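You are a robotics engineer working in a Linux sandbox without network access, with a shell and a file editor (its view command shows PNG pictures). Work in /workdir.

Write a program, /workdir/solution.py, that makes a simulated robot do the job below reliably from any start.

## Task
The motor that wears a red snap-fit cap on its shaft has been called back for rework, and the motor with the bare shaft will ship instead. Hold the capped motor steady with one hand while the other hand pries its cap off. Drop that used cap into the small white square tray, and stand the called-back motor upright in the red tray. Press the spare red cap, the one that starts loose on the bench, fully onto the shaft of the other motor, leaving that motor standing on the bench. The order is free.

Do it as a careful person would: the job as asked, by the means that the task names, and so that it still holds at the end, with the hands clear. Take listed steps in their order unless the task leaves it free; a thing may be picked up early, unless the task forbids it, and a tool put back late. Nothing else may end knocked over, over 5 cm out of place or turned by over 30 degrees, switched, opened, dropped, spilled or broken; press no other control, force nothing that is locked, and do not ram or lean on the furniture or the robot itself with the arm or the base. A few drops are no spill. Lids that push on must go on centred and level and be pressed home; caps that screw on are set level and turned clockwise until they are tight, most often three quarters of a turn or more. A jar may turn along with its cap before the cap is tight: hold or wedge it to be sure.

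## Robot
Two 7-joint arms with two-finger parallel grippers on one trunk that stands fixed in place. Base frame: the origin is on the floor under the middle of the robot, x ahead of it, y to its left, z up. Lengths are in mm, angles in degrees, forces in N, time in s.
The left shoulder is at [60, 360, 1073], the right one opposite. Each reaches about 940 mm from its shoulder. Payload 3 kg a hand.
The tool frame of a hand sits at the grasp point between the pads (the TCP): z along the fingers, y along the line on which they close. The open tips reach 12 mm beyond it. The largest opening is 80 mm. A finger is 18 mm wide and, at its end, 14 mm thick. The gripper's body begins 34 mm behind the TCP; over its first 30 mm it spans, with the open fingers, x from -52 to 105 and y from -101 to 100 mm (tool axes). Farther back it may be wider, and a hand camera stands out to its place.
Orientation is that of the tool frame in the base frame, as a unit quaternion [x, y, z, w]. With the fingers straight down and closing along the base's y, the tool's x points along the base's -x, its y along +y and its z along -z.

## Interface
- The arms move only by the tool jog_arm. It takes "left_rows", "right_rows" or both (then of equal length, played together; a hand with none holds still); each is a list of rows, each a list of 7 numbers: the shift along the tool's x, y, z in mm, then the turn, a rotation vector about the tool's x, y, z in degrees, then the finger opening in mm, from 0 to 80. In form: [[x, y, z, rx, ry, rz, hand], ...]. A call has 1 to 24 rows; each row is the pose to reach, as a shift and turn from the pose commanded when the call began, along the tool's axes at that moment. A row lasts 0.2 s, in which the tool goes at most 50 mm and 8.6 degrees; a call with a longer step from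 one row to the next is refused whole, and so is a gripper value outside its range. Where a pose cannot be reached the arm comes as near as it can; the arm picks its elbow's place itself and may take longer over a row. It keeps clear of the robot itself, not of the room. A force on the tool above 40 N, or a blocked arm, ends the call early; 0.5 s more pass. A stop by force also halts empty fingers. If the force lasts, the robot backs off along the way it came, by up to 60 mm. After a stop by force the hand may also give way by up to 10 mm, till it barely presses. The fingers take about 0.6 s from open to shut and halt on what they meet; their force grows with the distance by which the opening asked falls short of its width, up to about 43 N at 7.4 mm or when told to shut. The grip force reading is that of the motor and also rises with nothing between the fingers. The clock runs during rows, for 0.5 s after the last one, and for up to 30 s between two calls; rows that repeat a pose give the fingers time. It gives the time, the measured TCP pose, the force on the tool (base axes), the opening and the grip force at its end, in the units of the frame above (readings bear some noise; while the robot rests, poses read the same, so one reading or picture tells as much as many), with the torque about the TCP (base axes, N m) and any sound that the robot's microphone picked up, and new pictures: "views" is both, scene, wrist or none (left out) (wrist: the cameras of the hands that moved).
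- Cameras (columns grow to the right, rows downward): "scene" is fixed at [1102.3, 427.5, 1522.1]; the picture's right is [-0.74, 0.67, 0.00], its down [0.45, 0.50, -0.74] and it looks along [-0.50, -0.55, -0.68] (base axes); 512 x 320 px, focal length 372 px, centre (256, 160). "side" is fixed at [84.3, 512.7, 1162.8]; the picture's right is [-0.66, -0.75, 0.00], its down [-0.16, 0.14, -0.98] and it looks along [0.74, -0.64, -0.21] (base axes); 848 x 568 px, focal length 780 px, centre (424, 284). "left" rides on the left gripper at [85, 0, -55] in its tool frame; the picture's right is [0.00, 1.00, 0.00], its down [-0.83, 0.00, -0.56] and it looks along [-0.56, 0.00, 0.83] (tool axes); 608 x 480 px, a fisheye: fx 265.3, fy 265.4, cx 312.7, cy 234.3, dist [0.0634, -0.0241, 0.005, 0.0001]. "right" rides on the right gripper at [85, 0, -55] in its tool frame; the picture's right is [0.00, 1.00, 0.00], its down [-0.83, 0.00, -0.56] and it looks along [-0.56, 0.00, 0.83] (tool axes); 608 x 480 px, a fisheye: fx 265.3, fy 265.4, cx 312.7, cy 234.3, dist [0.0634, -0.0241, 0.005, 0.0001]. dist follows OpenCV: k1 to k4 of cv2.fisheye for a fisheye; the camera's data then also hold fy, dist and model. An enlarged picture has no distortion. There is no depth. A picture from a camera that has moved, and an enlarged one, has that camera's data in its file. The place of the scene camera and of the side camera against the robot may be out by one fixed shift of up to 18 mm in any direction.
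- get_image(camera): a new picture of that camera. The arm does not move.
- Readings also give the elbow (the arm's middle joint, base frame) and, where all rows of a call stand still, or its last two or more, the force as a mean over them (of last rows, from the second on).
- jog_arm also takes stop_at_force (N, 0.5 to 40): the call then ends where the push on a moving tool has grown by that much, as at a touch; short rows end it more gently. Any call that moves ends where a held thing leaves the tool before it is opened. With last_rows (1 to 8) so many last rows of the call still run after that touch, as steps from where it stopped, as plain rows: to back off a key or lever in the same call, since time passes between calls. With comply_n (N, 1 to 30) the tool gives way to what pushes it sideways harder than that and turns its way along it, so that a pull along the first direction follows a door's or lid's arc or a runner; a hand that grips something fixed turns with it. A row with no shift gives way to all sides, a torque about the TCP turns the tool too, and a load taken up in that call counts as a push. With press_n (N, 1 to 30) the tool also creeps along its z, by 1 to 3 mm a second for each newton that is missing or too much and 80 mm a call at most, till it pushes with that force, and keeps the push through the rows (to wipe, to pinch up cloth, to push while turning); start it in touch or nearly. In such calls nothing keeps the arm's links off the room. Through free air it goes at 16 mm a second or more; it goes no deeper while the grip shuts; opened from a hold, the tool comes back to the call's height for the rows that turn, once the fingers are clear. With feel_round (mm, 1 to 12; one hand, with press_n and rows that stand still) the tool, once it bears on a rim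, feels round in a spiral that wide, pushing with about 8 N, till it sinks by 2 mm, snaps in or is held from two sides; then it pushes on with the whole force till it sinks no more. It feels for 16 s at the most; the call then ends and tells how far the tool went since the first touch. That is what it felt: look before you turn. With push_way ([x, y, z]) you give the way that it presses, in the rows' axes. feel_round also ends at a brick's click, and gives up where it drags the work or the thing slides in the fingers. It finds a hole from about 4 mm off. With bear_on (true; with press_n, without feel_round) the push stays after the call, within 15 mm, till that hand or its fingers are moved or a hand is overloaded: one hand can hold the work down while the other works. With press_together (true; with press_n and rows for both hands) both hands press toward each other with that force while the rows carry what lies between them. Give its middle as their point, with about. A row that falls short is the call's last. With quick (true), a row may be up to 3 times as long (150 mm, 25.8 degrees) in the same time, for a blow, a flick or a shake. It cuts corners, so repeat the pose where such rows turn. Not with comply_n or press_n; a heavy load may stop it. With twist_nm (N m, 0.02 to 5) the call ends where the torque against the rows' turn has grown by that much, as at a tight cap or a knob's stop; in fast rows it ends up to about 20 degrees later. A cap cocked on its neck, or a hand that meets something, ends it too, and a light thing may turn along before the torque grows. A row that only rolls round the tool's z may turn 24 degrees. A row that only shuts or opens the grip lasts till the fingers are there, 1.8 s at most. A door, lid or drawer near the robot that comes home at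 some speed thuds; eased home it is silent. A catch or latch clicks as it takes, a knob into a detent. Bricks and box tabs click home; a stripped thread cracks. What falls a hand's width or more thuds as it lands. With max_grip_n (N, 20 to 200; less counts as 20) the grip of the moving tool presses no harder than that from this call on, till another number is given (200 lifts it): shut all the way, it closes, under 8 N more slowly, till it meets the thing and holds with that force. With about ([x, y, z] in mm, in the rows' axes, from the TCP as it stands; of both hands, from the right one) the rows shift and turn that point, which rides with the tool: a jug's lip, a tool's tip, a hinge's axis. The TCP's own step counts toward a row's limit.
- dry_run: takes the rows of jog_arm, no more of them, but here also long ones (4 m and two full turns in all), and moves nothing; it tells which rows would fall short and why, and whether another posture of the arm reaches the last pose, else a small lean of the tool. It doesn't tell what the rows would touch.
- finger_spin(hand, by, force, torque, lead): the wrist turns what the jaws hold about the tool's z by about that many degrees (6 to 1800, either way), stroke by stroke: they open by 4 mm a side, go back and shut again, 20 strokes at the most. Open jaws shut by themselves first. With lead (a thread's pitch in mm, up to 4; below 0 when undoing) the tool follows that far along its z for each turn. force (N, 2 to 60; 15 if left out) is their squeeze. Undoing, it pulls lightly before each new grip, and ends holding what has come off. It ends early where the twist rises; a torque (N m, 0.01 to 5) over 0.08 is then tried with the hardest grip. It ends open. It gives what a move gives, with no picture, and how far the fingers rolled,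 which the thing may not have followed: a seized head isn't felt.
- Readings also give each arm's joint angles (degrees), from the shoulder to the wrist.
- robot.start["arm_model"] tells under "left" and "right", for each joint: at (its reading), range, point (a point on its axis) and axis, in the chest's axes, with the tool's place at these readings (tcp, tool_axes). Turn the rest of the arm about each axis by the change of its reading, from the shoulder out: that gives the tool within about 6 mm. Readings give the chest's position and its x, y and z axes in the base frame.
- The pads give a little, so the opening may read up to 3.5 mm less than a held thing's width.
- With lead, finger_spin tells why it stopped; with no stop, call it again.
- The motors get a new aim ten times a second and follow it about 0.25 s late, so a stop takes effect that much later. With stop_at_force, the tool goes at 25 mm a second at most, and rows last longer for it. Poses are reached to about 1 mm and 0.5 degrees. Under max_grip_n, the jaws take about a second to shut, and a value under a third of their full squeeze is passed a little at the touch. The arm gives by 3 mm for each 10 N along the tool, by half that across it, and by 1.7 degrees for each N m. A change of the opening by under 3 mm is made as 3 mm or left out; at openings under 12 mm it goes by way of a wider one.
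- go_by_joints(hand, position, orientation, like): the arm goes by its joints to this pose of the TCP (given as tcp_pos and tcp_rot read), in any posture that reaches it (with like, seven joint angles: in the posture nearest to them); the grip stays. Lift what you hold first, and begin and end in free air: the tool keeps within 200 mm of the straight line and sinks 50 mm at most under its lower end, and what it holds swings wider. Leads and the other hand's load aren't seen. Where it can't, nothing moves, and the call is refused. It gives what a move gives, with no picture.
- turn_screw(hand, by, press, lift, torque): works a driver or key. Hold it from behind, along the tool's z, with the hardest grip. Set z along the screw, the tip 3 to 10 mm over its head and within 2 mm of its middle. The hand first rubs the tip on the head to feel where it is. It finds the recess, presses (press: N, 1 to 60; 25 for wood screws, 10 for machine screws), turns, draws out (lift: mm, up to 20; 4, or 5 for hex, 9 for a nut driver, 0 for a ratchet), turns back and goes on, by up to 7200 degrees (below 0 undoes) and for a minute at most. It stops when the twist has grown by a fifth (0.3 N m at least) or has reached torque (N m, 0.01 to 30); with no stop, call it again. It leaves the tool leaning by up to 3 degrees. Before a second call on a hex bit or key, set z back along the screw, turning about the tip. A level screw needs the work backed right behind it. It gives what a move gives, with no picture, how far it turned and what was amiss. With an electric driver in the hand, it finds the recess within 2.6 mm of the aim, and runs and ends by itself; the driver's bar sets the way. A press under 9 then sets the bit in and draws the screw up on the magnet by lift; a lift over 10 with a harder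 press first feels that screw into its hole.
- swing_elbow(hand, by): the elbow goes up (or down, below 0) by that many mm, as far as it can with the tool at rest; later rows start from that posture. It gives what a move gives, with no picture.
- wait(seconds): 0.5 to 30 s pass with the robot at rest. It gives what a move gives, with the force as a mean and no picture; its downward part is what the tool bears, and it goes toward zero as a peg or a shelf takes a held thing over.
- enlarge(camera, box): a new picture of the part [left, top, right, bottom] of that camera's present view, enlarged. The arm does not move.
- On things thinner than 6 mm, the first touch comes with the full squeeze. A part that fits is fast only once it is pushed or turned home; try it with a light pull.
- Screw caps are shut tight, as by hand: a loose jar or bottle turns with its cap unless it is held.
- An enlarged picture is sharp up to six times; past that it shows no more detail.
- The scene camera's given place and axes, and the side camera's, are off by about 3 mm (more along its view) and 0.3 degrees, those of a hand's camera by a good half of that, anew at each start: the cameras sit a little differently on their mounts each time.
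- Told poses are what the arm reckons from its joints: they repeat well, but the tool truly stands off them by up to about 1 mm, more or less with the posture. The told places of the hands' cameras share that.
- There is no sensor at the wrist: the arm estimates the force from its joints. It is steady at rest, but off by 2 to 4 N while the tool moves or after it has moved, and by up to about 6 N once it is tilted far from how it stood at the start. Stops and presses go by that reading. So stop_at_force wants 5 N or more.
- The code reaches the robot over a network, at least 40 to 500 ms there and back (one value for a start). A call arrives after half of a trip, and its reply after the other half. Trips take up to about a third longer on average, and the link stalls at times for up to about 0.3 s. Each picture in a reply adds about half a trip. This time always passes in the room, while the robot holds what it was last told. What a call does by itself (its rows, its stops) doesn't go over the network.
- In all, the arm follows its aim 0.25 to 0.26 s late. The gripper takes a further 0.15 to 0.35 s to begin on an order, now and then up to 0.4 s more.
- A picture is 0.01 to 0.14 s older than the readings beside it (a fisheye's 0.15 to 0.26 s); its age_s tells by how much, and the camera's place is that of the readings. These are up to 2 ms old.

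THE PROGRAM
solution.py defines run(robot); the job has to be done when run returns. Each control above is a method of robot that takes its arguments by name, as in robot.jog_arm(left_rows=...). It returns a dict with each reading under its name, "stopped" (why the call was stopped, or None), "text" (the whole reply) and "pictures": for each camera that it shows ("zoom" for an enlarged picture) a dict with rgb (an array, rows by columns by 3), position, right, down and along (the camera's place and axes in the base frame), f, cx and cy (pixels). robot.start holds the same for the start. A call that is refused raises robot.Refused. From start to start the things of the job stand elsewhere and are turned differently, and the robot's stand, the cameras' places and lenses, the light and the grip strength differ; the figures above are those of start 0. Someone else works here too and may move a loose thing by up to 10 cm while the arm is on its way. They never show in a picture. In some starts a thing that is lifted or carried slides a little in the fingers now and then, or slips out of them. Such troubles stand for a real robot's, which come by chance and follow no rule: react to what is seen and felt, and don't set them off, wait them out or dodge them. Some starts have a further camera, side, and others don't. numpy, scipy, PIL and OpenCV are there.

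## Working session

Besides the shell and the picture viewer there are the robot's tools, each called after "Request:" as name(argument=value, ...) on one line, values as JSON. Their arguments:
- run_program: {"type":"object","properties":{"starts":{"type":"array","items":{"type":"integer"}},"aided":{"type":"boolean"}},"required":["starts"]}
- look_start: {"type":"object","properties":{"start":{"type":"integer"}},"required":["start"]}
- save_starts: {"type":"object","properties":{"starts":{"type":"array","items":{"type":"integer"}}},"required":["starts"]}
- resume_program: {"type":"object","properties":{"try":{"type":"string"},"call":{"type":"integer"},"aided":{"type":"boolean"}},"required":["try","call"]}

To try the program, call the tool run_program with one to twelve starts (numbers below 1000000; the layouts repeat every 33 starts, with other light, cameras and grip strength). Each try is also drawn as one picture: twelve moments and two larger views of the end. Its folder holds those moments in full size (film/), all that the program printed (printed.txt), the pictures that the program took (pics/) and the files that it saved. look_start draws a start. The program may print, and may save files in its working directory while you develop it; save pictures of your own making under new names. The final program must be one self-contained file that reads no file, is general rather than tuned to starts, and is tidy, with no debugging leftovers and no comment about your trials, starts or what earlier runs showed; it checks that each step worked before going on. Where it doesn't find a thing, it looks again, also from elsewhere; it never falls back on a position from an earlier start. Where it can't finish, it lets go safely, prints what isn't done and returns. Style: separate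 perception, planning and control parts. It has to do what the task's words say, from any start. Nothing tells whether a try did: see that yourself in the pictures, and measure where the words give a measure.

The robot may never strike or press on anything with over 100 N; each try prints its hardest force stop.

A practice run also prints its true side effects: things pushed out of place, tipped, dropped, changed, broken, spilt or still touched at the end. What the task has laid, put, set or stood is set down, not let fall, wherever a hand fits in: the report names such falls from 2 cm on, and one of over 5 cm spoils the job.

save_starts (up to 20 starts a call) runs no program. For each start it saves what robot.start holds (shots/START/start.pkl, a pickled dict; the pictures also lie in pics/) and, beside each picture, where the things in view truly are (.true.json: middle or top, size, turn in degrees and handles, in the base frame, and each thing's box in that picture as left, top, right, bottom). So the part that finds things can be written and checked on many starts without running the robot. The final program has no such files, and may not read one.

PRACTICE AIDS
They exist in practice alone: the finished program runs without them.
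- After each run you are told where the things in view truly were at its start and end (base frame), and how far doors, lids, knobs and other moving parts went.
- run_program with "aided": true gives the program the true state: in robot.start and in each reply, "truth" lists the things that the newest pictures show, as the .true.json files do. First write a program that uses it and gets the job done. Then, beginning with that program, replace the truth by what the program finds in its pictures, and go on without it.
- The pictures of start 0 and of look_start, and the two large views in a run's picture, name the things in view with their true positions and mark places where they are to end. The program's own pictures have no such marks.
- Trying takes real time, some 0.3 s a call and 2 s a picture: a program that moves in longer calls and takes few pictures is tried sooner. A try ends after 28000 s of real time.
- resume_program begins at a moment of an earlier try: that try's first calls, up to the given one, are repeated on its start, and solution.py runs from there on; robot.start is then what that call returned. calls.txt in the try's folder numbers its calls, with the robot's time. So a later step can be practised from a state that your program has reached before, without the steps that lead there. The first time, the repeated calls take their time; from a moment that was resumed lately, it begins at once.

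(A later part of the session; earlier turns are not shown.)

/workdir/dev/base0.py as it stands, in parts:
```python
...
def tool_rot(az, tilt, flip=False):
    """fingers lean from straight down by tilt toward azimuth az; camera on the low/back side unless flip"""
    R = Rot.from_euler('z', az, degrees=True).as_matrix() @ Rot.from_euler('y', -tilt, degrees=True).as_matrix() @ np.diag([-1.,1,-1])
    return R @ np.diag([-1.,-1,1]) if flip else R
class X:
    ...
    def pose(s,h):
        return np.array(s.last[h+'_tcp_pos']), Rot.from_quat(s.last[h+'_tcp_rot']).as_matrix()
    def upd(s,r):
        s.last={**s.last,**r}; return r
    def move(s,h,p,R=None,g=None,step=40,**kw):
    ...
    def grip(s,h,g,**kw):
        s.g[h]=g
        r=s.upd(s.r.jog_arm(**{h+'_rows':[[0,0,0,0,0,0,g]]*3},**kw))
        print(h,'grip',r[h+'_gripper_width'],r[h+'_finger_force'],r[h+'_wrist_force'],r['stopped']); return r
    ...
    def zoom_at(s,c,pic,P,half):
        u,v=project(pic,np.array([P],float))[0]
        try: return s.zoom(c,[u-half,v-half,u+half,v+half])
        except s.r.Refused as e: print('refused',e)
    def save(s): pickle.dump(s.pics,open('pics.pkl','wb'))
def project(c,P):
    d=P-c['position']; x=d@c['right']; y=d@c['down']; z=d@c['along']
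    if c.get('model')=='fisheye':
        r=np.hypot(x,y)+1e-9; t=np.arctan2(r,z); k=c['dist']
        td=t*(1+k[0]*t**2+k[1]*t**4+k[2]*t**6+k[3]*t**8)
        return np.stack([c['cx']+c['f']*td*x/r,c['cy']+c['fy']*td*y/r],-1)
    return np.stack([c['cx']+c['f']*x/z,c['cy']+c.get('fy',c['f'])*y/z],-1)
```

Request:
run_program(starts=[0], aided=true)

```text
start 0: the program ran to its end; ended at 18 s after 14 calls; force stops 0; side effects: none; picture: runs/004_start0/film.png
truly, at the start (base frame, mm): finished motor middle [855.0, 176.0, 841.0], turned -110.0 degrees; shaft cap middle [854.0, 176.0, 903.0], turned -110.0 degrees; white counting cup middle [832.0, -357.0, 819.0], turned 105.0 degrees; red rework tray top [858.0, 37.0, 803.0], turned 178.0 degrees; finished motor middle [657.0, 44.0, 841.0], turned 20.0 degrees; motor shaft middle [657.0, 43.0, 899.0], turned to 0.0 degrees (shut 0.0, open 360.0)
truly, at the end (base frame, mm): finished motor middle [855.0, 176.0, 841.0], turned -110.0 degrees; shaft cap middle [854.0, 176.0, 903.0], turned -110.0 degrees; white counting cup middle [832.0, -357.0, 819.0], turned 105.0 degrees; red rework tray top [858.0, 37.0, 803.0], turned 178.0 degrees; finished motor middle [657.0, 44.0, 841.0], turned 20.0 degrees; shaft cap middle [886.0, -122.0, 811.0], turned 88.0 degrees; red rework tray middle [858.0, 37.0, 821.0], turned 178.0 degrees; motor shaft middle [657.0, 43.0, 899.0], turned to 0.0 degrees (shut 0.0, open 360.0); packing bench left drawer middle [808.0, -9.0, 688.0], slid to 0.0 (shut 0.0, open 340.0); motor shaft middle [854.0, 176.0, 899.0], turned to 0.0 degrees (shut 0.0, open 360.0); packing list middle [1131.0, -243.0, 799.0], its own corners [[1021.0, -175.0, 799.0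], [1031.0, -323.0, 799.0], [1240.0, -310.0, 799.0], [1231.0, -162.0, 799.0]], 100% lying open; blow-off box blow button middle [856.0, 508.0, 853.0], slid to -0.0 (shut 0.0, open 4.0); test record middle [1140.0, -23.0, 799.0], its own corners [[1044.0, 62.0, 799.0], [1027.0, -85.0, 799.0], [1236.0, -108.0, 799.0], [1253.0, 39.0, 799.0]], 100% lying open; desiccant sachet middle [959.0, 215.0, 803.0]; shipping carton middle [775.0, -608.0, 881.0], turned -92.0 degrees; blow-off box power switch middle [853.0, 591.0, 853.0], turned to 0.0 degrees (shut 0.0, open 90.0)
truly, parts that move: motor shaft turns from 0 (shut) to 360 (open) degrees: 0 at the start, 0 to 0 on the way, 0 at the end; motor shaft turns from 0 (shut) to 360 (open) degrees: 0 at the start, 0 to 0 on the way, 0 at the end; motor shaft turns from 0 (shut) to 360 (open) degrees: 0 at the start, 0 to 0 on the way, 0 at the end; packing bench left drawer slides from 0 (shut) to 340 (open) mm: 0 at the start, 0 to 0 on the way, 0 at the end; blow-off box blow button slides from 0 (shut) to 4 (open) mm: -0 at the start, -0 to -0 on the way, -0 at the end; blow-off box power switch turns from 0 (shut) to 90 (open) degrees: 0 at the start, 0 to 0 on the way, 0 at the end
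0], 'yaw': 105.0, 'tilt': 0, 'foot_top_z': [799.0, 839.0]}, {'name': 'red rework tray', 'top': [858.0, 37.0, 803.0], 'size': [176.0, 126.0], 'yaw': 178.0}, {'name': 'finished motor', 'centre': [657.0, 44.0, 841.0], 'size': [60.0, 62.0, 84.0], 'yaw': 20.0, 'tilt': 0, 'foot_top_z': [799.0, 883.0]}, {'name': 'shaft cap', 'centre': [886.0, -122.0, 811.0], 'size': [17.0, 17.0, 25.0], 'yaw': 88.0, 'tilt': 0, 'foot_top_z': [799.0, 824.0]}, {'name': 'red rework tray', 'centre': [858.0, 37.0, 821.0], 'size': [200.0, 150.0, 45.0], 'yaw': 178.0, 'tilt': 0, 'foot_top_z': [799.0, 844.0]}, {'name': 'motor shaft', 'centre': [657.0, 43.0, 899.0], 'moves': 'turns', 'axis': [0.0, 0.0, 1.0], 'pivot': [657.0, 43.0, 889.0], 'now': 0.0, 'shut_open': [0.0, 360.0]}, {'name': 'packing bench left drawer', 'centre': [808.0, -9.0, 688.0], 'handles': [[593.0, 0.0, 714.0]], 'moves': 'slides', 'axis': [-1.0, 0.04, 0.0], 'now': 0.0, 'shut_open': [0.0, 340.0]}, {'name': 'motor shaft', 'centre': [854.0, 176.0, 899.0], 'moves': 'turns', 'axis': [0.0, 0.0, 1.0], 'pivot': [854.0, 176.0, 889.0], 'now': 0.0, 'shut_open': [0.0, 360.0]}, {'name': 'packing list', 'centre': [1131.0, -243.0, 799.0], 'corners': [[1021.0, -175.0, 799.0], [1031.0, -323.0, 799.0], [1240.0, -310.0, 799.0], [1231.0, -162.0, 799.0]], 'top_z': 800.0, 'own_corners': [[1021.0, -175.0, 799.0], [1031.0, -323.0, 799.0], [1240.0, -310.0, 799.0], [1231.0, -162.0, 799.0]], 'lies_open': 1.0}, {'name': 'blow-off box blow button', 'centre': [856.0, 508.0, 853.0], 'handles': [[851.0, 509.0, 853.0]], 'moves': 'slides', 'axis': [1.0, -0.04, 0.0], 'now': -0.0, 'shut_open': [0.0, 4.0]}, {'name': 'test record', 'centre': [1140.0, -23.0, 799.0], 'corners': [[1027.0, -85.0, 799.0], [1236.0, -108.0, 799.0], [1253.0, 39.0, 799.0], [1044.0, 62.0, 799.0]], 'top_z':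 800.0, 'own_corners': [[1044.0, 62.0, 799.0], [1027.0, -85.0, 799.0], [1236.0, -108.0, 799.0], [1253.0, 39.0, 799.0]], 'lies_open': 1.0}, {'name': 'desiccant sachet', 'centre': [959.0, 215.0, 803.0], 'corners': [[928.0, 262.0, 808.0], [923.0, 172.0, 808.0], [990.0, 168.0, 808.0], [996.0, 258.0, 808.0]], 'top_z': 808.0}, {'name': 'shipping carton', 'centre': [775.0, -608.0, 881.0], 'size': [168.0, 118.0, 165.0], 'yaw': -92.0, 'tilt': 0, 'foot_top_z': [799.0, 964.0]}, {'name': 'blow-off box power switch', 'centre': [853.0, 591.0, 853.0], 'handles': [[849.0, 591.0, 853.0]], 'moves': 'turns', 'axis': [1.0, -0.04, 0.0], 'pivot': [865.0, 590.0, 853.0], 'now': 0.0, 'shut_open': [0.0, 90.0]}]
```

```bash
cd /workdir/runs/004_start0; ls . pics film; cut -c1-700 printed.txt | grep -v "^\[{'name" | head -90; cat calls.txt | cut -c1-200
```

```text
.:
calls.txt
film
film.png
pics
pics.pkl
printed.txt
solution.py

film:
00_0s.png
01_0s.png
02_5s.png
03_5s.png
04_5s.png
05_10s.png
06_10s.png
07_16s.png
08_16s.png
09_16s.png
10_18s.png
11_18s.png

pics:
000_left.json
000_left.png
000_right.json
000_right.png
000_scene.json
000_scene.png
000_side.json
000_side.png
001_zoom.json
001_zoom.png
002_zoom.json
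002_zoom.png
005_left.json
005_left.png
006_zoom.json
006_zoom.png
010_left.json
010_left.png
011_zoom.json
011_zoom.png
016_right.json
016_right.png
017_zoom.json
017_zoom.png
/workdir/runs/004_start0 3.13.15 (main, Aug  5 2026, 12:25:43) [GCC 15.3.0]
4.06 times; it has an f, cx and cy of its own
{'position': array([  84.3,  512.7, 1162.8]), 'right': array([-0.658, -0.753,  0.   ]), 'down': array([-0.1576,  0.1377, -0.9778]), 'along': array([ 0.7363, -0.6434, -0.2093]), 'f': 3165.7, 'cx': 521.4, 'cy': -243.4, 'age_s': 0.038, 'rgb': (568, 848, 3)}
['stopped', 'text', '4.06 times; it has an f, cx and cy of its own', 'truth', 'pictures']
{'stopped': None, 'text': 'left hand would fall short: row 2, 3 (row 2: the arm is stretched; short by 85.0 mm and 0.0 degrees; no clear posture reaches the last pose from here; it does with the tool turned by [-15.0, 0.0, 0.0] degrees about the base axes)', 'left hand would fall short': 'row 2, 3 (row 2: the arm is stretched; short by 85.0 mm and 0.0 degrees; no clear posture reaches the last pose from here; it does with the tool turned by [-15.0, 0.0, 0.0] degrees about the base axes)', 'pictures': {}}
left t 4.0 at [656.3  43.8 959.7] err [-0.7 -0.2 -0.3] 0.33 F [-0.1, 0.4, 0.5] w 79.9 [17.7, 29.0, 12.1, 95.1, -7.1, 56.9, 12.2]
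t: 4.0
left_tcp_pos: [656.3, 43.8, 959.7]
left_tcp_rot: [0.174, 0.985, 0.002, -0.002]
left_wrist_force: [-0.1, 0.4, 0.5]
left_wrist_torque: [-0.12, -0.02, -0.03]
left_gripper_width: 79.9
left_finger_force: 0.2
left_joint angles: [17.7, 29.0, 12.1, 95.1, -7.1, 56.9, 12.2]
left_elbow: [268.0, 275.1, 1309.9]
right_tcp_pos: [495.1, -180.3, 1078.8]
right_tcp_rot: [0.0, 1.0, 0.0, 0.001]
right_wrist_force: [-0.2, 1.3, 0.3]
right_wrist_torque: [-0.21, 0.0, 0.06]
right_gripper_width: 79.9
right_finger_force: 0.1
right_joint angles: [14.3, -13.6, 7.7, 132.4, 2.0, 61.0, 20.8]
right_elbow: [62.1, -348.1, 1398.9]
left joints allow a turn about the tool's z of: [240.0, -120.0]
chest position: [-0.2, 0.1, 1073.0]
chest axes: [[1.0, 0.0, 0.0002], [0.0, 1.0, -0.0001], [-0.0002, 0.0001, 1.0]]
3.15 times; it has an f, cx and cy of its own
{'position': array([ 576.4,   73.4, 1014.4]), 'right': array([ 0.3385,  0.9409, -0.001 ]), 'down': array([ 0.7795, -0.2799,  0.5605]), 'along': array([ 0.527 , -0.1906, -0.8282]), 'f': 836.5, 'cx': 306.3, 'cy': 315.7, 'age_s': 0.208, 'rgb': (608, 608, 3)}
left t 7.2 at [ 700.1  177.1 1000. ] err [0.1 1.1 0. ] 0.26 F [-0.6, 0.7, 0.8] w 79.9 [9.7, 16.4, 6.6, 114.5, -7.6, 29.3, 11.8]
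left t 9.0 at [800.2 176.  960.2] err [0.2 0.  0.2] 0.26 F [-1.4, 0.3, -0.6] w 79.9 [9.2, 35.4, 5.8, 90.6, -7.6, 34.2, 8.9]
left t 13.5 at [ 600.9  298.5 1080.1] err [ 0.9 -1.5  0.1] 0.34 F [0.2, 0.5, 0.9] w 79.9 [2.2, -1.0, 4.3, 118.5, -0.1, 62.3, 6.5]
right t 16.4 at [ 779.5 -170.1  899.9] err [-0.5 -0.1 -0.1] 0.23 F [-0.7, 0.6, 0.5] w 79.9 [10.1, 38.9, 5.5, 92.3, -5.5, 34.3, 3.3]
1 0.3 s enlarge
2 1.0 s enlarge
3 1.6 s dry_run
4 4.0 s jog_arm
5 4.5 s get_image
6 5.1 s enlarge
7 7.2 s jog_arm
8 9.0 s jog_arm
9 9.5 s get_image
10 10.2 s enlarge
11 13.5 s jog_arm
12 16.4 s jog_arm
13 16.9 s get_image
14 17.6 s enlarge
```

```bash
cd /workdir; cat > mont.py <<'E'
import sys
from PIL import Image
def mont(files,out='/workdir/pics/m.png',cols=3,h=500):
    ims=[Image.open(f).convert('RGB') if isinstance(f,str) else Image.fromarray(f) for f in files]
    ims=[i.resize((int(i.width*h/i.height),h)) for i in ims]
    rows=[ims[i:i+cols] for i in range(0,len(ims),cols)]
    W=Image.new('RGB',(max(sum(i.width for i in r) for r in rows),h*len(rows)))
    for j,r in enumerate(rows):
        x=0
        for i in r: W.paste(i,(x,j*h)); x+=i.width
    W.save(out)
if __name__=='__main__': mont(sys.argv[3:],cols=int(sys.argv[1]),h=int(sys.argv[2]))
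E
cd runs/004_start0/pics; python3 /workdir/mont.py 3 560 001_zoom.png 002_zoom.png 006_zoom.png 011_zoom.png 016_right.png 017_zoom.png
```

```text
(no output)
```

View /workdir/pics/m.png

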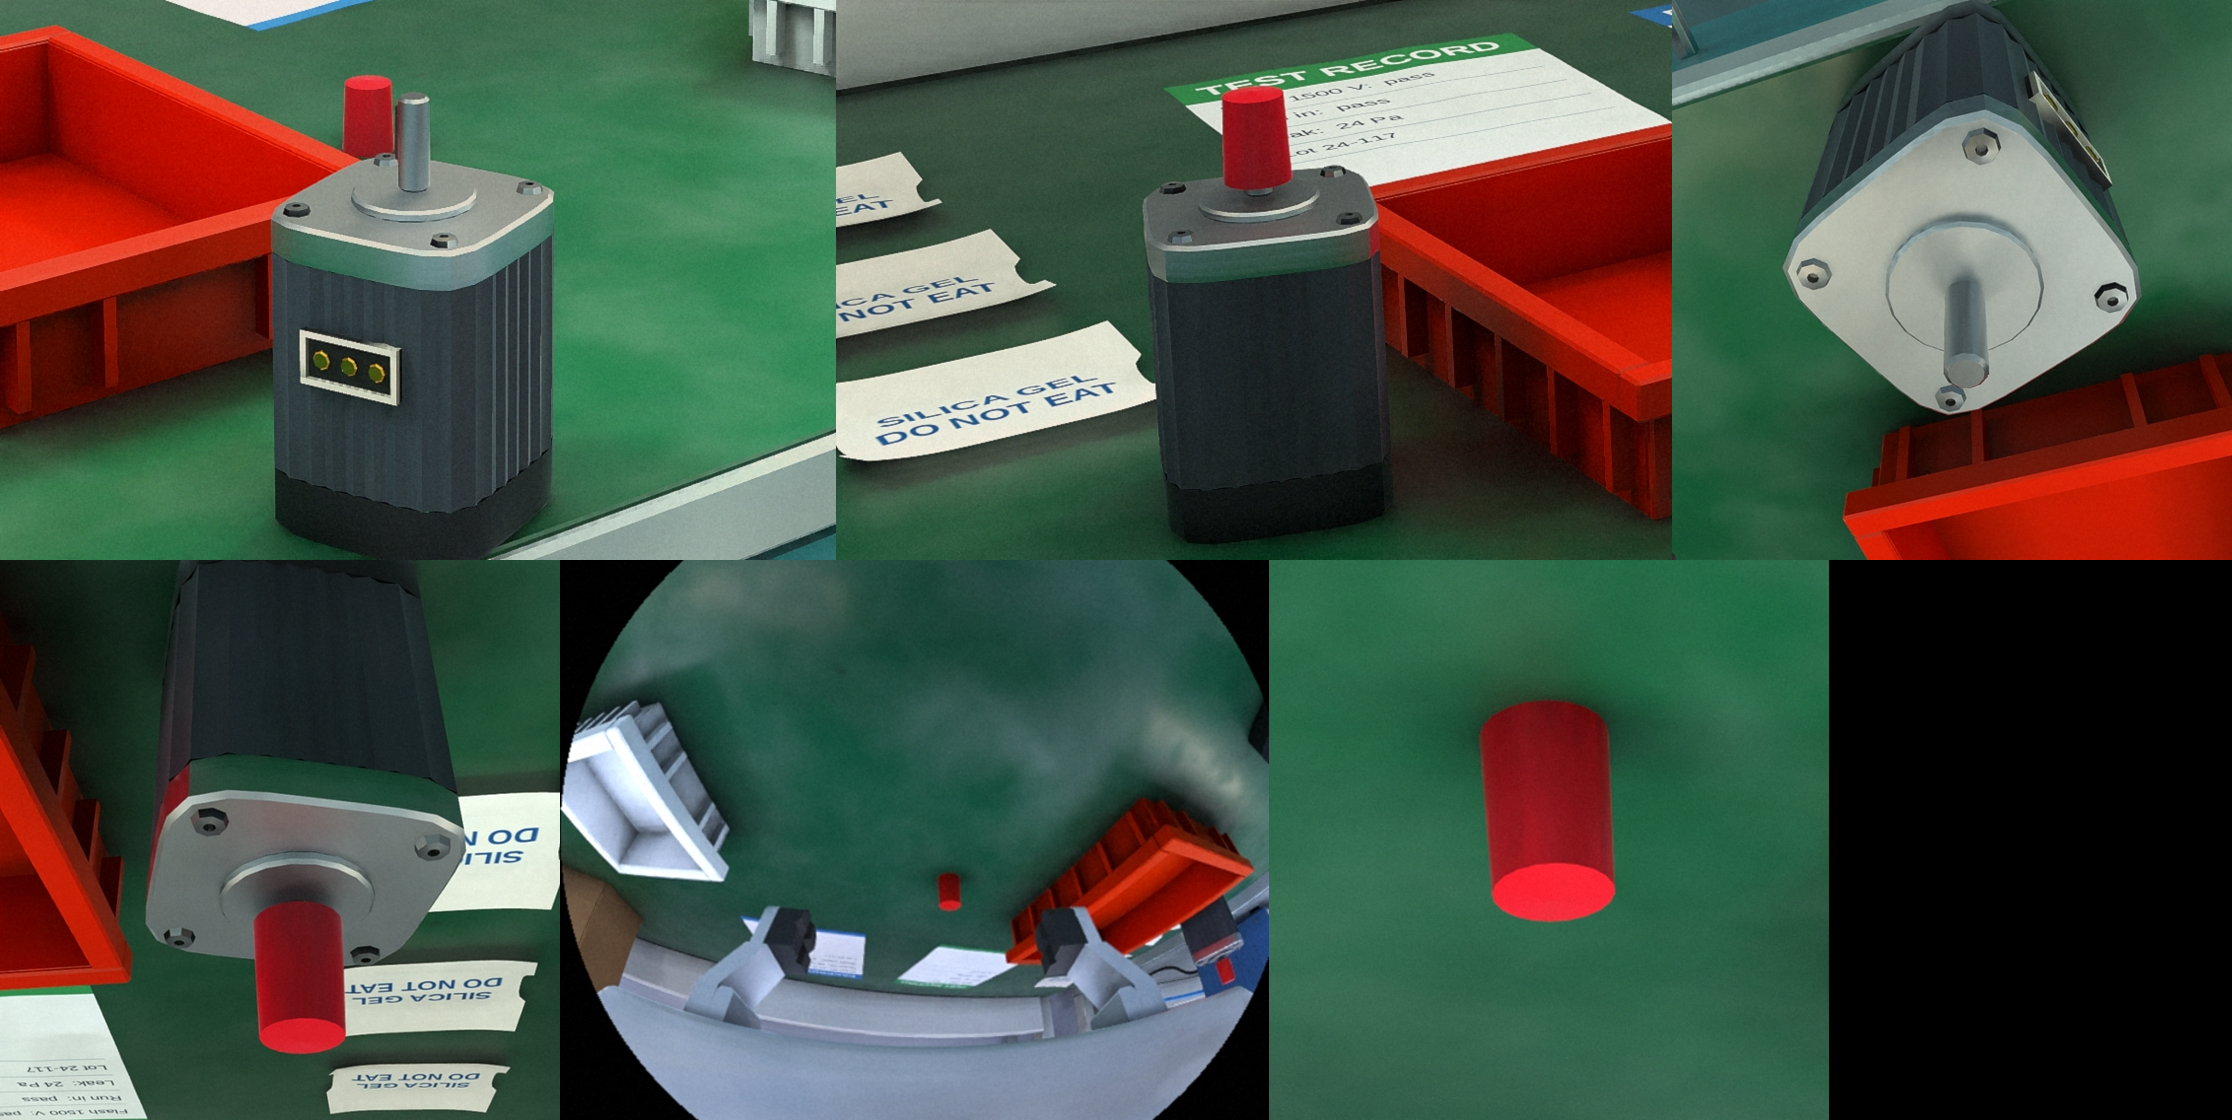

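```bash
cd /workdir; cat > dev/e2.py <<'E'
def run(robot):
    x=X(robot); P=robot.start['pictures']; c=P['side']
    x.move('right',[400,-400,1100])
    T=c['position']+700*c['along']; 
    z=c['down']; y=c['along']; R=np.stack([np.cross(y,z),y,z],1)
    R2=R@Rot.from_euler('z',180,degrees=True).as_matrix()
    R=Rot.from_matrix(R).as_matrix()
    x.move('left',T+60*z,R)
    x.zoom_at('side',c,T-60*z,200)
    x.zoom_at('side',c,T+40*z,60)
    x.move('left',T+60*z,R@Rot.from_euler('z',-90,degrees=True).as_matrix())
    x.zoom_at('side',c,T-60*z,200)
    x.zoom_at('side',c,T+40*z,60)
    x.save()
E
cat dev/base0.py dev/e2.py > solution.py
```

```text
(no output)
```

Request:
run_program(starts=[0])

```text
start 0: the program ran to its end; ended at 13 s after 7 calls; force stops 0; side effects: none; picture: runs/005_start0/film.png
truly, at the start (base frame, mm): finished motor middle [855.0, 176.0, 841.0], turned -110.0 degrees; shaft cap middle [854.0, 176.0, 903.0], turned -110.0 degrees; white counting cup middle [832.0, -357.0, 819.0], turned 105.0 degrees; red rework tray top [858.0, 37.0, 803.0], turned 178.0 degrees; finished motor middle [657.0, 44.0, 841.0], turned 20.0 degrees; motor shaft middle [657.0, 43.0, 899.0], turned to 0.0 degrees (shut 0.0, open 360.0)
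truly, at the end (base frame, mm): finished motor middle [855.0, 176.0, 841.0], turned -110.0 degrees; shaft cap middle [854.0, 176.0, 903.0], turned -110.0 degrees; white counting cup middle [832.0, -357.0, 819.0], turned 105.0 degrees; red rework tray top [858.0, 37.0, 803.0], turned 178.0 degrees; finished motor middle [657.0, 44.0, 841.0], turned 20.0 degrees; motor shaft middle [657.0, 43.0, 899.0], turned to 0.0 degrees (shut 0.0, open 360.0); red rework tray middle [858.0, 37.0, 821.0], turned 178.0 degrees; packing bench left drawer middle [808.0, -9.0, 688.0], slid to 0.0 (shut 0.0, open 340.0); front carton flap middle [697.0, -605.0, 991.0], turned to 125.9 degrees (shut 0.0, open 150.0); shaft cap middle [886.0, -122.0, 811.0], turned 88.0 degrees; desiccant sachet middle [959.0, 215.0, 803.0]
truly, parts that move: motor shaft turns from 0 (shut) to 360 (open) degrees: 0 at the start, 0 to 0 on the way, 0 at the end; front carton flap turns from 0 (shut) to 150 (open) degrees: 125.9 at the start, 125.9 to 125.9 on the way, 125.9 at the end; packing bench left drawer slides from 0 (shut) to 340 (open) mm: 0 at the start, 0 to 0 on the way, 0 at the end
right t 2.2 at [ 399.4 -400.2 1099.7] err [-0.6 -0.2 -0.3] 0.16 F [0.5, 2.5, -0.3] w 79.9 [3.1, -39.3, -8.7, 150.3, -5.8, 68.7, -1.5]
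left t 6.5 at [590.4  70.5 957.7] err [ 0.1 -0.1  0.1] 0.27 F [1.0, 1.6, 0.6] w 79.9 [15.0, 23.8, 16.2, 102.1, -9.6, 67.3, -96.2]
left t 11.2 at [590.2  70.4 957.9] err [-0.1 -0.2  0.3] 0.54 F [1.0, 0.6, 1.0] w 79.9 [25.2, 22.8, 4.6, 102.5, -4.3, 66.5, -9.0]
```

```bash
cd /workdir; cat > dev/grid.py <<'E'
import sys; sys.path[:0]=['/workdir','/workdir/dev']
from base0 import *; import cv2; from mont import mont
ps=pickle.load(open('/workdir/runs/005_start0/pics.pkl','rb')); out=[]
for i,e in enumerate(ps):
    c=e['pic']; p,R=e['left']; im=cv2.resize(c['rgb'],None,fx=1.3,fy=1.3); ax=0 if i<2 else 1; st=50 if i%2==0 else 10
    rng=np.arange(-300,301,st) if st==50 else np.arange(-120,121,st)
    def pt(a,z):
        v=np.zeros(3); v[ax]=a; v[2]=z; return tuple(int(round(t*1.3)) for t in project(c,(p+R@v)[None])[0])
    for a in rng:
        for z in rng:
            cv2.circle(im,pt(a,z),2 if (a and z) else 3,(255,0,0) if (a%50 or z%50) else (255,255,0),-1)
        if a%20==0 or st==50:
            cv2.putText(im,str(a),pt(a,25),0,.45,(0,255,255),1); cv2.putText(im,str(a),pt(0,a),0,.45,(0,160,0),1)
    out.append(im)
mont(out,cols=2,h=738)
E
python3 dev/grid.py
```

```text
(no output)
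```

View /workdir/pics/m.png

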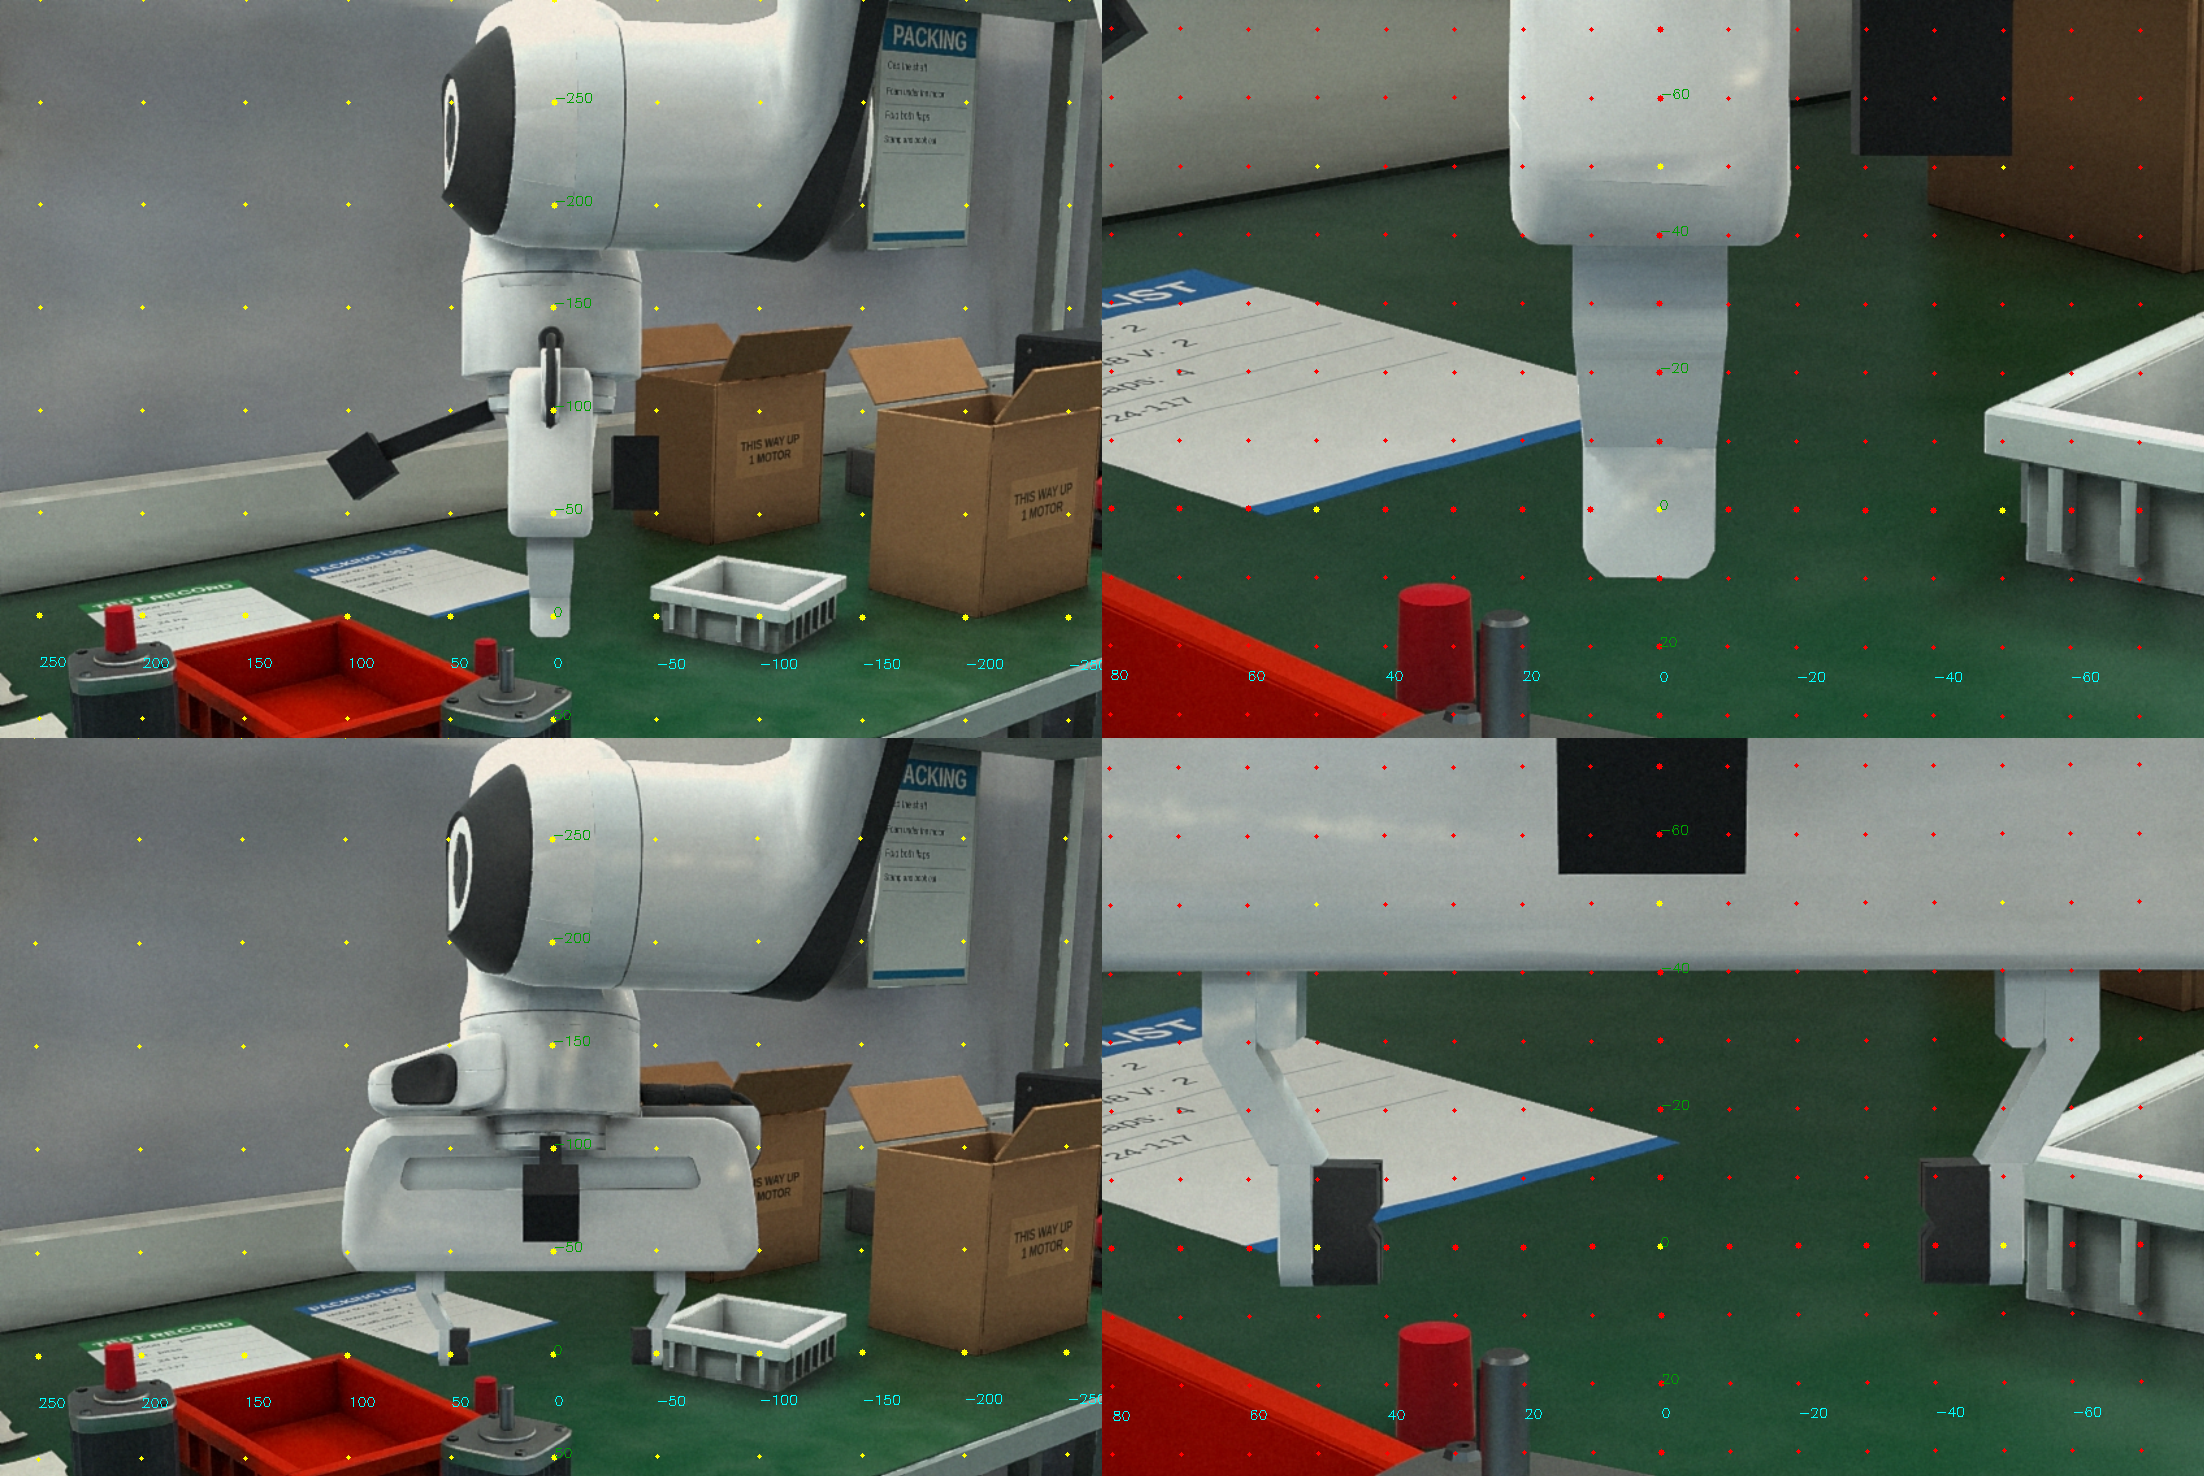

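```bash
cd /workdir; cat > dev/kin0.py <<'E'
def turn(axis, ang):
    K=np.array([[0,-axis[2],axis[1]],[axis[2],0,-axis[0]],[-axis[1],axis[0],0]])
    a=np.radians(ang)[...,None,None]
    return np.eye(3)+np.sin(a)*K+(1-np.cos(a))*(K@K)
class Kin:
    def __init__(s,st,h):
        m=st['arm_model'][h]; C=np.array(st['chest axes']).T; o=np.array(st['chest position'])
        s.at=np.array(m['at']); s.rng=np.array(m['range']); s.pt=np.array(m['point'])@C.T+o
        s.ax=np.array(m['axis'])@C.T; s.ax/=np.linalg.norm(s.ax,axis=1)[:,None]
        s.tcp=C@np.array(m['tcp'])+o; s.R=C@np.array(m['tool_axes']).T
    def fk(s,q):
        R=np.eye(3); t=np.zeros(3); A=[];P=[]
        for i in range(7):
            A.append(R@s.ax[i]); P.append(R@s.pt[i]+t)
            R=R@turn(s.ax[i],np.array(q[i]-s.at[i])); t=P[-1]-R@s.pt[i]
        p=R@s.tcp+t; A=np.array(A); P=np.array(P)
        return p,R@s.R,np.vstack([np.cross(A,p-P).T/300,A.T])
    def ik(s,p,R,q):
        q=np.array(q,float)
        for _ in range(300):
            p0,R0,J=s.fk(q); e=np.r_[(p-p0)/300,Rot.from_matrix(R@R0.T).as_rotvec()]
            n=np.linalg.norm(e)
            if n<1e-4: break
            e*=min(1,.1/n)
            q=np.clip(q+np.degrees(J.T@np.linalg.solve(J@J.T+1e-3*np.eye(6),e)),*s.rng.T)
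        return q,n
E
cat > dev/e3.py <<'E'
def run(robot):
    x=X(robot); K={h:Kin(robot.start,h) for h in('left','right')}
    def gbj(h,p,R,seed):
        q,n=K[h].ik(np.array(p,float),R,seed); t=x.last['t']
        try: r=x.upd(robot.go_by_joints(hand=h,position=[float(v) for v in p],orientation=Rot.from_matrix(R).as_quat().tolist(),like=q.tolist()))
        except robot.Refused as e: print('REF',e); return
        print('gbj',h,q.round(1),round(n,4),'->',r[h+'_joint angles'],r[h+'_tcp_pos'],K[h].fk(r[h+'_joint angles'])[0].round(1),round(r['t']-t,1),r['stopped'])
    gbj('left',[600,200,1050],tool_rot(-70,60,True),[-20,20,40,110,40,40,-140])
    for i in range(3):
        x.move('left',[600,200,1000]); x.move('left',[600,200,1050])
    x.grip('left',80); print(x.last['left_joint angles'])
    gbj('left',[600,200,1050],tool_rot(-70,60,True),[30,20,-40,110,40,40,-140])
    for i in range(3):
        x.move('left',[600,200,1000],step=5); x.move('left',[600,200,1050],step=5)
    x.move('left',[600,10,1050])
    gbj('right',[600,-150,1090],tool_rot(70,60),[-10,20,10,110,40,40,40])
    x.move('left',[600,10,1050],tool_rot(-90,60,True))
    x.move('right',[600,-100,1090],tool_rot(90,60))
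    p,R=x.pose('right')
    print(robot.dry_run(right_rows=[[*(R.T@[0,d,0]).tolist(),0,0,0,40] for d in range(40,160,5)])['text'])
    x.move('right',[600,-30,1090],g=40)
    x.move('right',[600,0,1090],step=5)
    x.zoom_at('side',robot.start['pictures']['side'],[600,0,1100],200)
    x.move('right',[600,20,1090],step=2); print(x.last['text'])
    x.zoom_at('side',robot.start['pictures']['side'],[600,0,1100],200)
    x.save()
E
cat dev/base0.py dev/kin0.py dev/e3.py > solution.py
```

```text
(no output)
```

Request:
run_program(starts=[0], aided=true)

```text
start 0: the program ran to its end; ended at 54 s after 25 calls; force stops 0; side effects: none; picture: runs/006_start0/film.png
truly, at the start (base frame, mm): finished motor middle [855.0, 176.0, 841.0], turned -110.0 degrees; shaft cap middle [854.0, 176.0, 903.0], turned -110.0 degrees; white counting cup middle [832.0, -357.0, 819.0], turned 105.0 degrees; red rework tray top [858.0, 37.0, 803.0], turned 178.0 degrees; finished motor middle [657.0, 44.0, 841.0], turned 20.0 degrees; motor shaft middle [657.0, 43.0, 899.0], turned to 0.0 degrees (shut 0.0, open 360.0)
truly, at the end (base frame, mm): finished motor middle [855.0, 176.0, 841.0], turned -110.0 degrees; shaft cap middle [854.0, 176.0, 903.0], turned -110.0 degrees; white counting cup middle [832.0, -357.0, 819.0], turned 105.0 degrees; red rework tray top [858.0, 37.0, 803.0], turned 178.0 degrees; finished motor middle [657.0, 44.0, 841.0], turned 20.0 degrees; motor shaft middle [657.0, 43.0, 899.0], turned to 0.0 degrees (shut 0.0, open 360.0); red rework tray middle [858.0, 37.0, 821.0], turned 178.0 degrees; shaft cap middle [886.0, -122.0, 811.0], turned 88.0 degrees; packing bench left drawer middle [808.0, -9.0, 688.0], slid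 to 0.0 (shut 0.0, open 340.0)
truly, parts that move: motor shaft turns from 0 (shut) to 360 (open) degrees: 0 at the start, 0 to 0 on the way, 0 at the end; blow-off box blow button slides from 0 (shut) to 4 (open) mm: -0 at the start, -0 to -0 on the way, -0 at the end; packing bench left drawer slides from 0 (shut) to 340 (open) mm: 0 at the start, 0 to 0 on the way, 0 at the end
9.9 [-79.8, 89.8, 91.8, 134.4, -64.4, 34.4, -208.1]
left t 26.6 at [600.  200.3 999.9] err [ 0.   0.3 -0.1] 0.13 F [-1.4, -1.9, -0.2] w 79.9 [-79.9, 94.6, 86.1, 134.3, -71.1, 33.8, -208.9]
left t 29.7 at [ 599.7  200.1 1049.7] err [-0.3  0.1 -0.3] 0.16 F [-0.5, -1.4, 0.1] w 79.9 [-79.8, 90.0, 91.8, 134.4, -64.6, 34.5, -208.0]
left t 32.7 at [ 600.4  200.  1001. ] err [0.4 0.  1. ] 0.15 F [-2.1, -2.0, 0.6] w 79.9 [-79.9, 94.4, 86.2, 134.2, -70.9, 33.7, -208.9]
left t 35.6 at [ 600.   200.1 1049.3] err [ 0.   0.1 -0.7] 0.22 F [-1.5, -3.0, -1.4] w 79.9 [-79.7, 89.7, 91.6, 134.4, -64.3, 34.2, -208.2]
left t 37.6 at [ 600.6    9.7 1049.9] err [ 0.6 -0.3 -0.1] 0.0 F [-2.0, -0.9, -0.2] w 79.9 [-50.8, 75.7, 84.7, 122.5, -80.3, 17.9, -180.1]
gbj right [ -15.4   -3.7   26.8  130.6   81.9   49.7 -115.3] 0.0 -> [-7.7, -3.6, 19.3, 130.8, 81.6, 49.1, -115.2] [599.7, -149.9, 1090.2] [ 599.2 -149.6 1089.3] 4.5 None
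left t 43.6 at [ 598.8    9.5 1050.6] err [-1.2 -0.5  0.6] 2.58 F [-1.6, -1.5, 0.1] w 79.9 [-49.5, 98.8, 96.0, 118.0, -70.2, 44.1, -208.7]
right t 45.2 at [ 599.5 -100.1 1090. ] err [-0.5 -0.1  0. ] 0.43 F [-0.4, 3.6, 0.6] w 79.9 [-6.7, 5.2, 19.8, 120.0, 68.6, 62.3, -116.3]
every row is in reach
right t 47.5 at [ 600.5  -30.  1091.3] err [0.5 0.  1.3] 0.44 F [-0.1, 2.3, 1.3] w 40.0 [-1.9, 8.7, 23.4, 116.5, 70.6, 55.2, -113.4]
right t 49.9 at [5.9970e+02 1.0000e-01 1.0898e+03] err [-0.3  0.1 -0.2] 0.0 F [-1.1, 1.7, 1.6] w 40.0 [0.3, 10.7, 24.8, 114.6, 70.9, 51.9, -112.1]
refused -13 is not a number from 0 to 568
right t 53.3 at [ 600.5   19.6 1089.3] err [ 0.5 -0.4 -0.7] 0.0 F [0.4, -0.9, -0.3] w 40.0 [1.7, 12.3, 25.6, 113.0, 70.8, 49.9, -111.1]
t: 53.3
left_tcp_pos: [598.8, 9.7, 1051.0]
left_tcp_rot: [0.628, -0.598, 0.36, 0.344]
left_wrist_force: [-0.8, -1.1, 0.9]
left_wrist_torque: [0.16, -0.04, 0.3]
left_gripper_width: 79.9
left_finger_force: 0.1
left_joint angles: [-49.6, 98.7, 96.0, 118.1, -70.2, 43.9, -208.6]
left_elbow: [325.9, 546.1, 1034.2]
right_tcp_pos: [600.5, 19.6, 1089.3]
right_tcp_rot: [0.613, -0.612, -0.352, -0.355]
right_wrist_force: [0.4, -0.9, -0.3]
right_wrist_torque: [-0.03, -0.05, 0.08]
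right_gripper_width: 40.0
right_finger_force: 0.1
right_joint angles: [1.7, 12.3, 25.6, 113.0, 70.8, 49.9, -111.1]
right_elbow: [199.1, -320.0, 1366.0]
right joints allow a turn about the tool's z of: [230.0, -100.0]
chest position: [-0.0, -0.0, 1073.0]
chest axes: [[1.0, 0.0, 0.0], [0.0, 1.0, 0.0], [0.0, 0.0, 1.0]]
refused -13 is not a number from 0 to 568
```

```bash
cd /workdir; head -10 runs/006_start0/printed.txt
```

```text
gbj left [ -44.4   -1.2   49.5  132.8   81.6   53.1 -209. ] 1.6256 -> [-79.9, 88.2, 91.4, 134.6, -62.8, 33.0, -209.1] [599.7, 200.7, 1049.9] [ 600.1  200.3 1050.1] 6.2 None
left t 7.6 at [600.2 198.6 999.9] err [ 0.2 -1.4 -0.1] 0.19 F [-1.6, -0.9, 0.5] w 79.9 [-79.8, 94.2, 86.0, 134.3, -70.9, 33.3, -209.0]
left t 8.9 at [ 599.8  200.3 1050.7] err [-0.2  0.3  0.7] 0.22 F [-1.5, -1.1, -0.5] w 79.9 [-79.8, 90.3, 92.0, 134.3, -64.8, 35.0, -207.8]
left t 10.3 at [600.1 200.6 999.7] err [ 0.1  0.6 -0.3] 0.22 F [-2.6, -1.4, -0.4] w 79.9 [-80.0, 94.7, 86.0, 134.3, -71.0, 33.7, -209.1]
left t 11.7 at [ 600.   199.5 1050.2] err [ 0.  -0.5  0.2] 0.2 F [-1.2, -1.3, -1.0] w 79.9 [-79.8, 88.7, 91.6, 134.5, -63.4, 33.6, -208.5]
left t 13.0 at [600.4 199.8 999.1] err [ 0.4 -0.2 -0.9] 0.2 F [-1.1, -2.3, 0.4] w 79.9 [-79.9, 94.5, 85.9, 134.2, -71.0, 33.5, -209.1]
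left t 14.4 at [ 600.3  200.1 1050.7] err [0.3 0.1 0.7] 0.25 F [-2.1, -2.0, -0.9] w 79.9 [-79.8, 88.8, 91.7, 134.4, -63.3, 33.7, -208.6]
left grip 79.9 0.2 [-2.1, -1.9, -1.1] None
[-79.8, 88.9, 91.6, 134.5, -63.4, 33.6, -208.6]
gbj left [  29.2   -0.9  -23.8  132.9   80.8   52.  -209. ] 1.6225 -> [-79.8, 88.9, 91.6, 134.5, -63.4, 33.6, -208.6] [600.2, 200.0, 1050.3] [ 599.9  199.7 1050.6] 1.2 None
```

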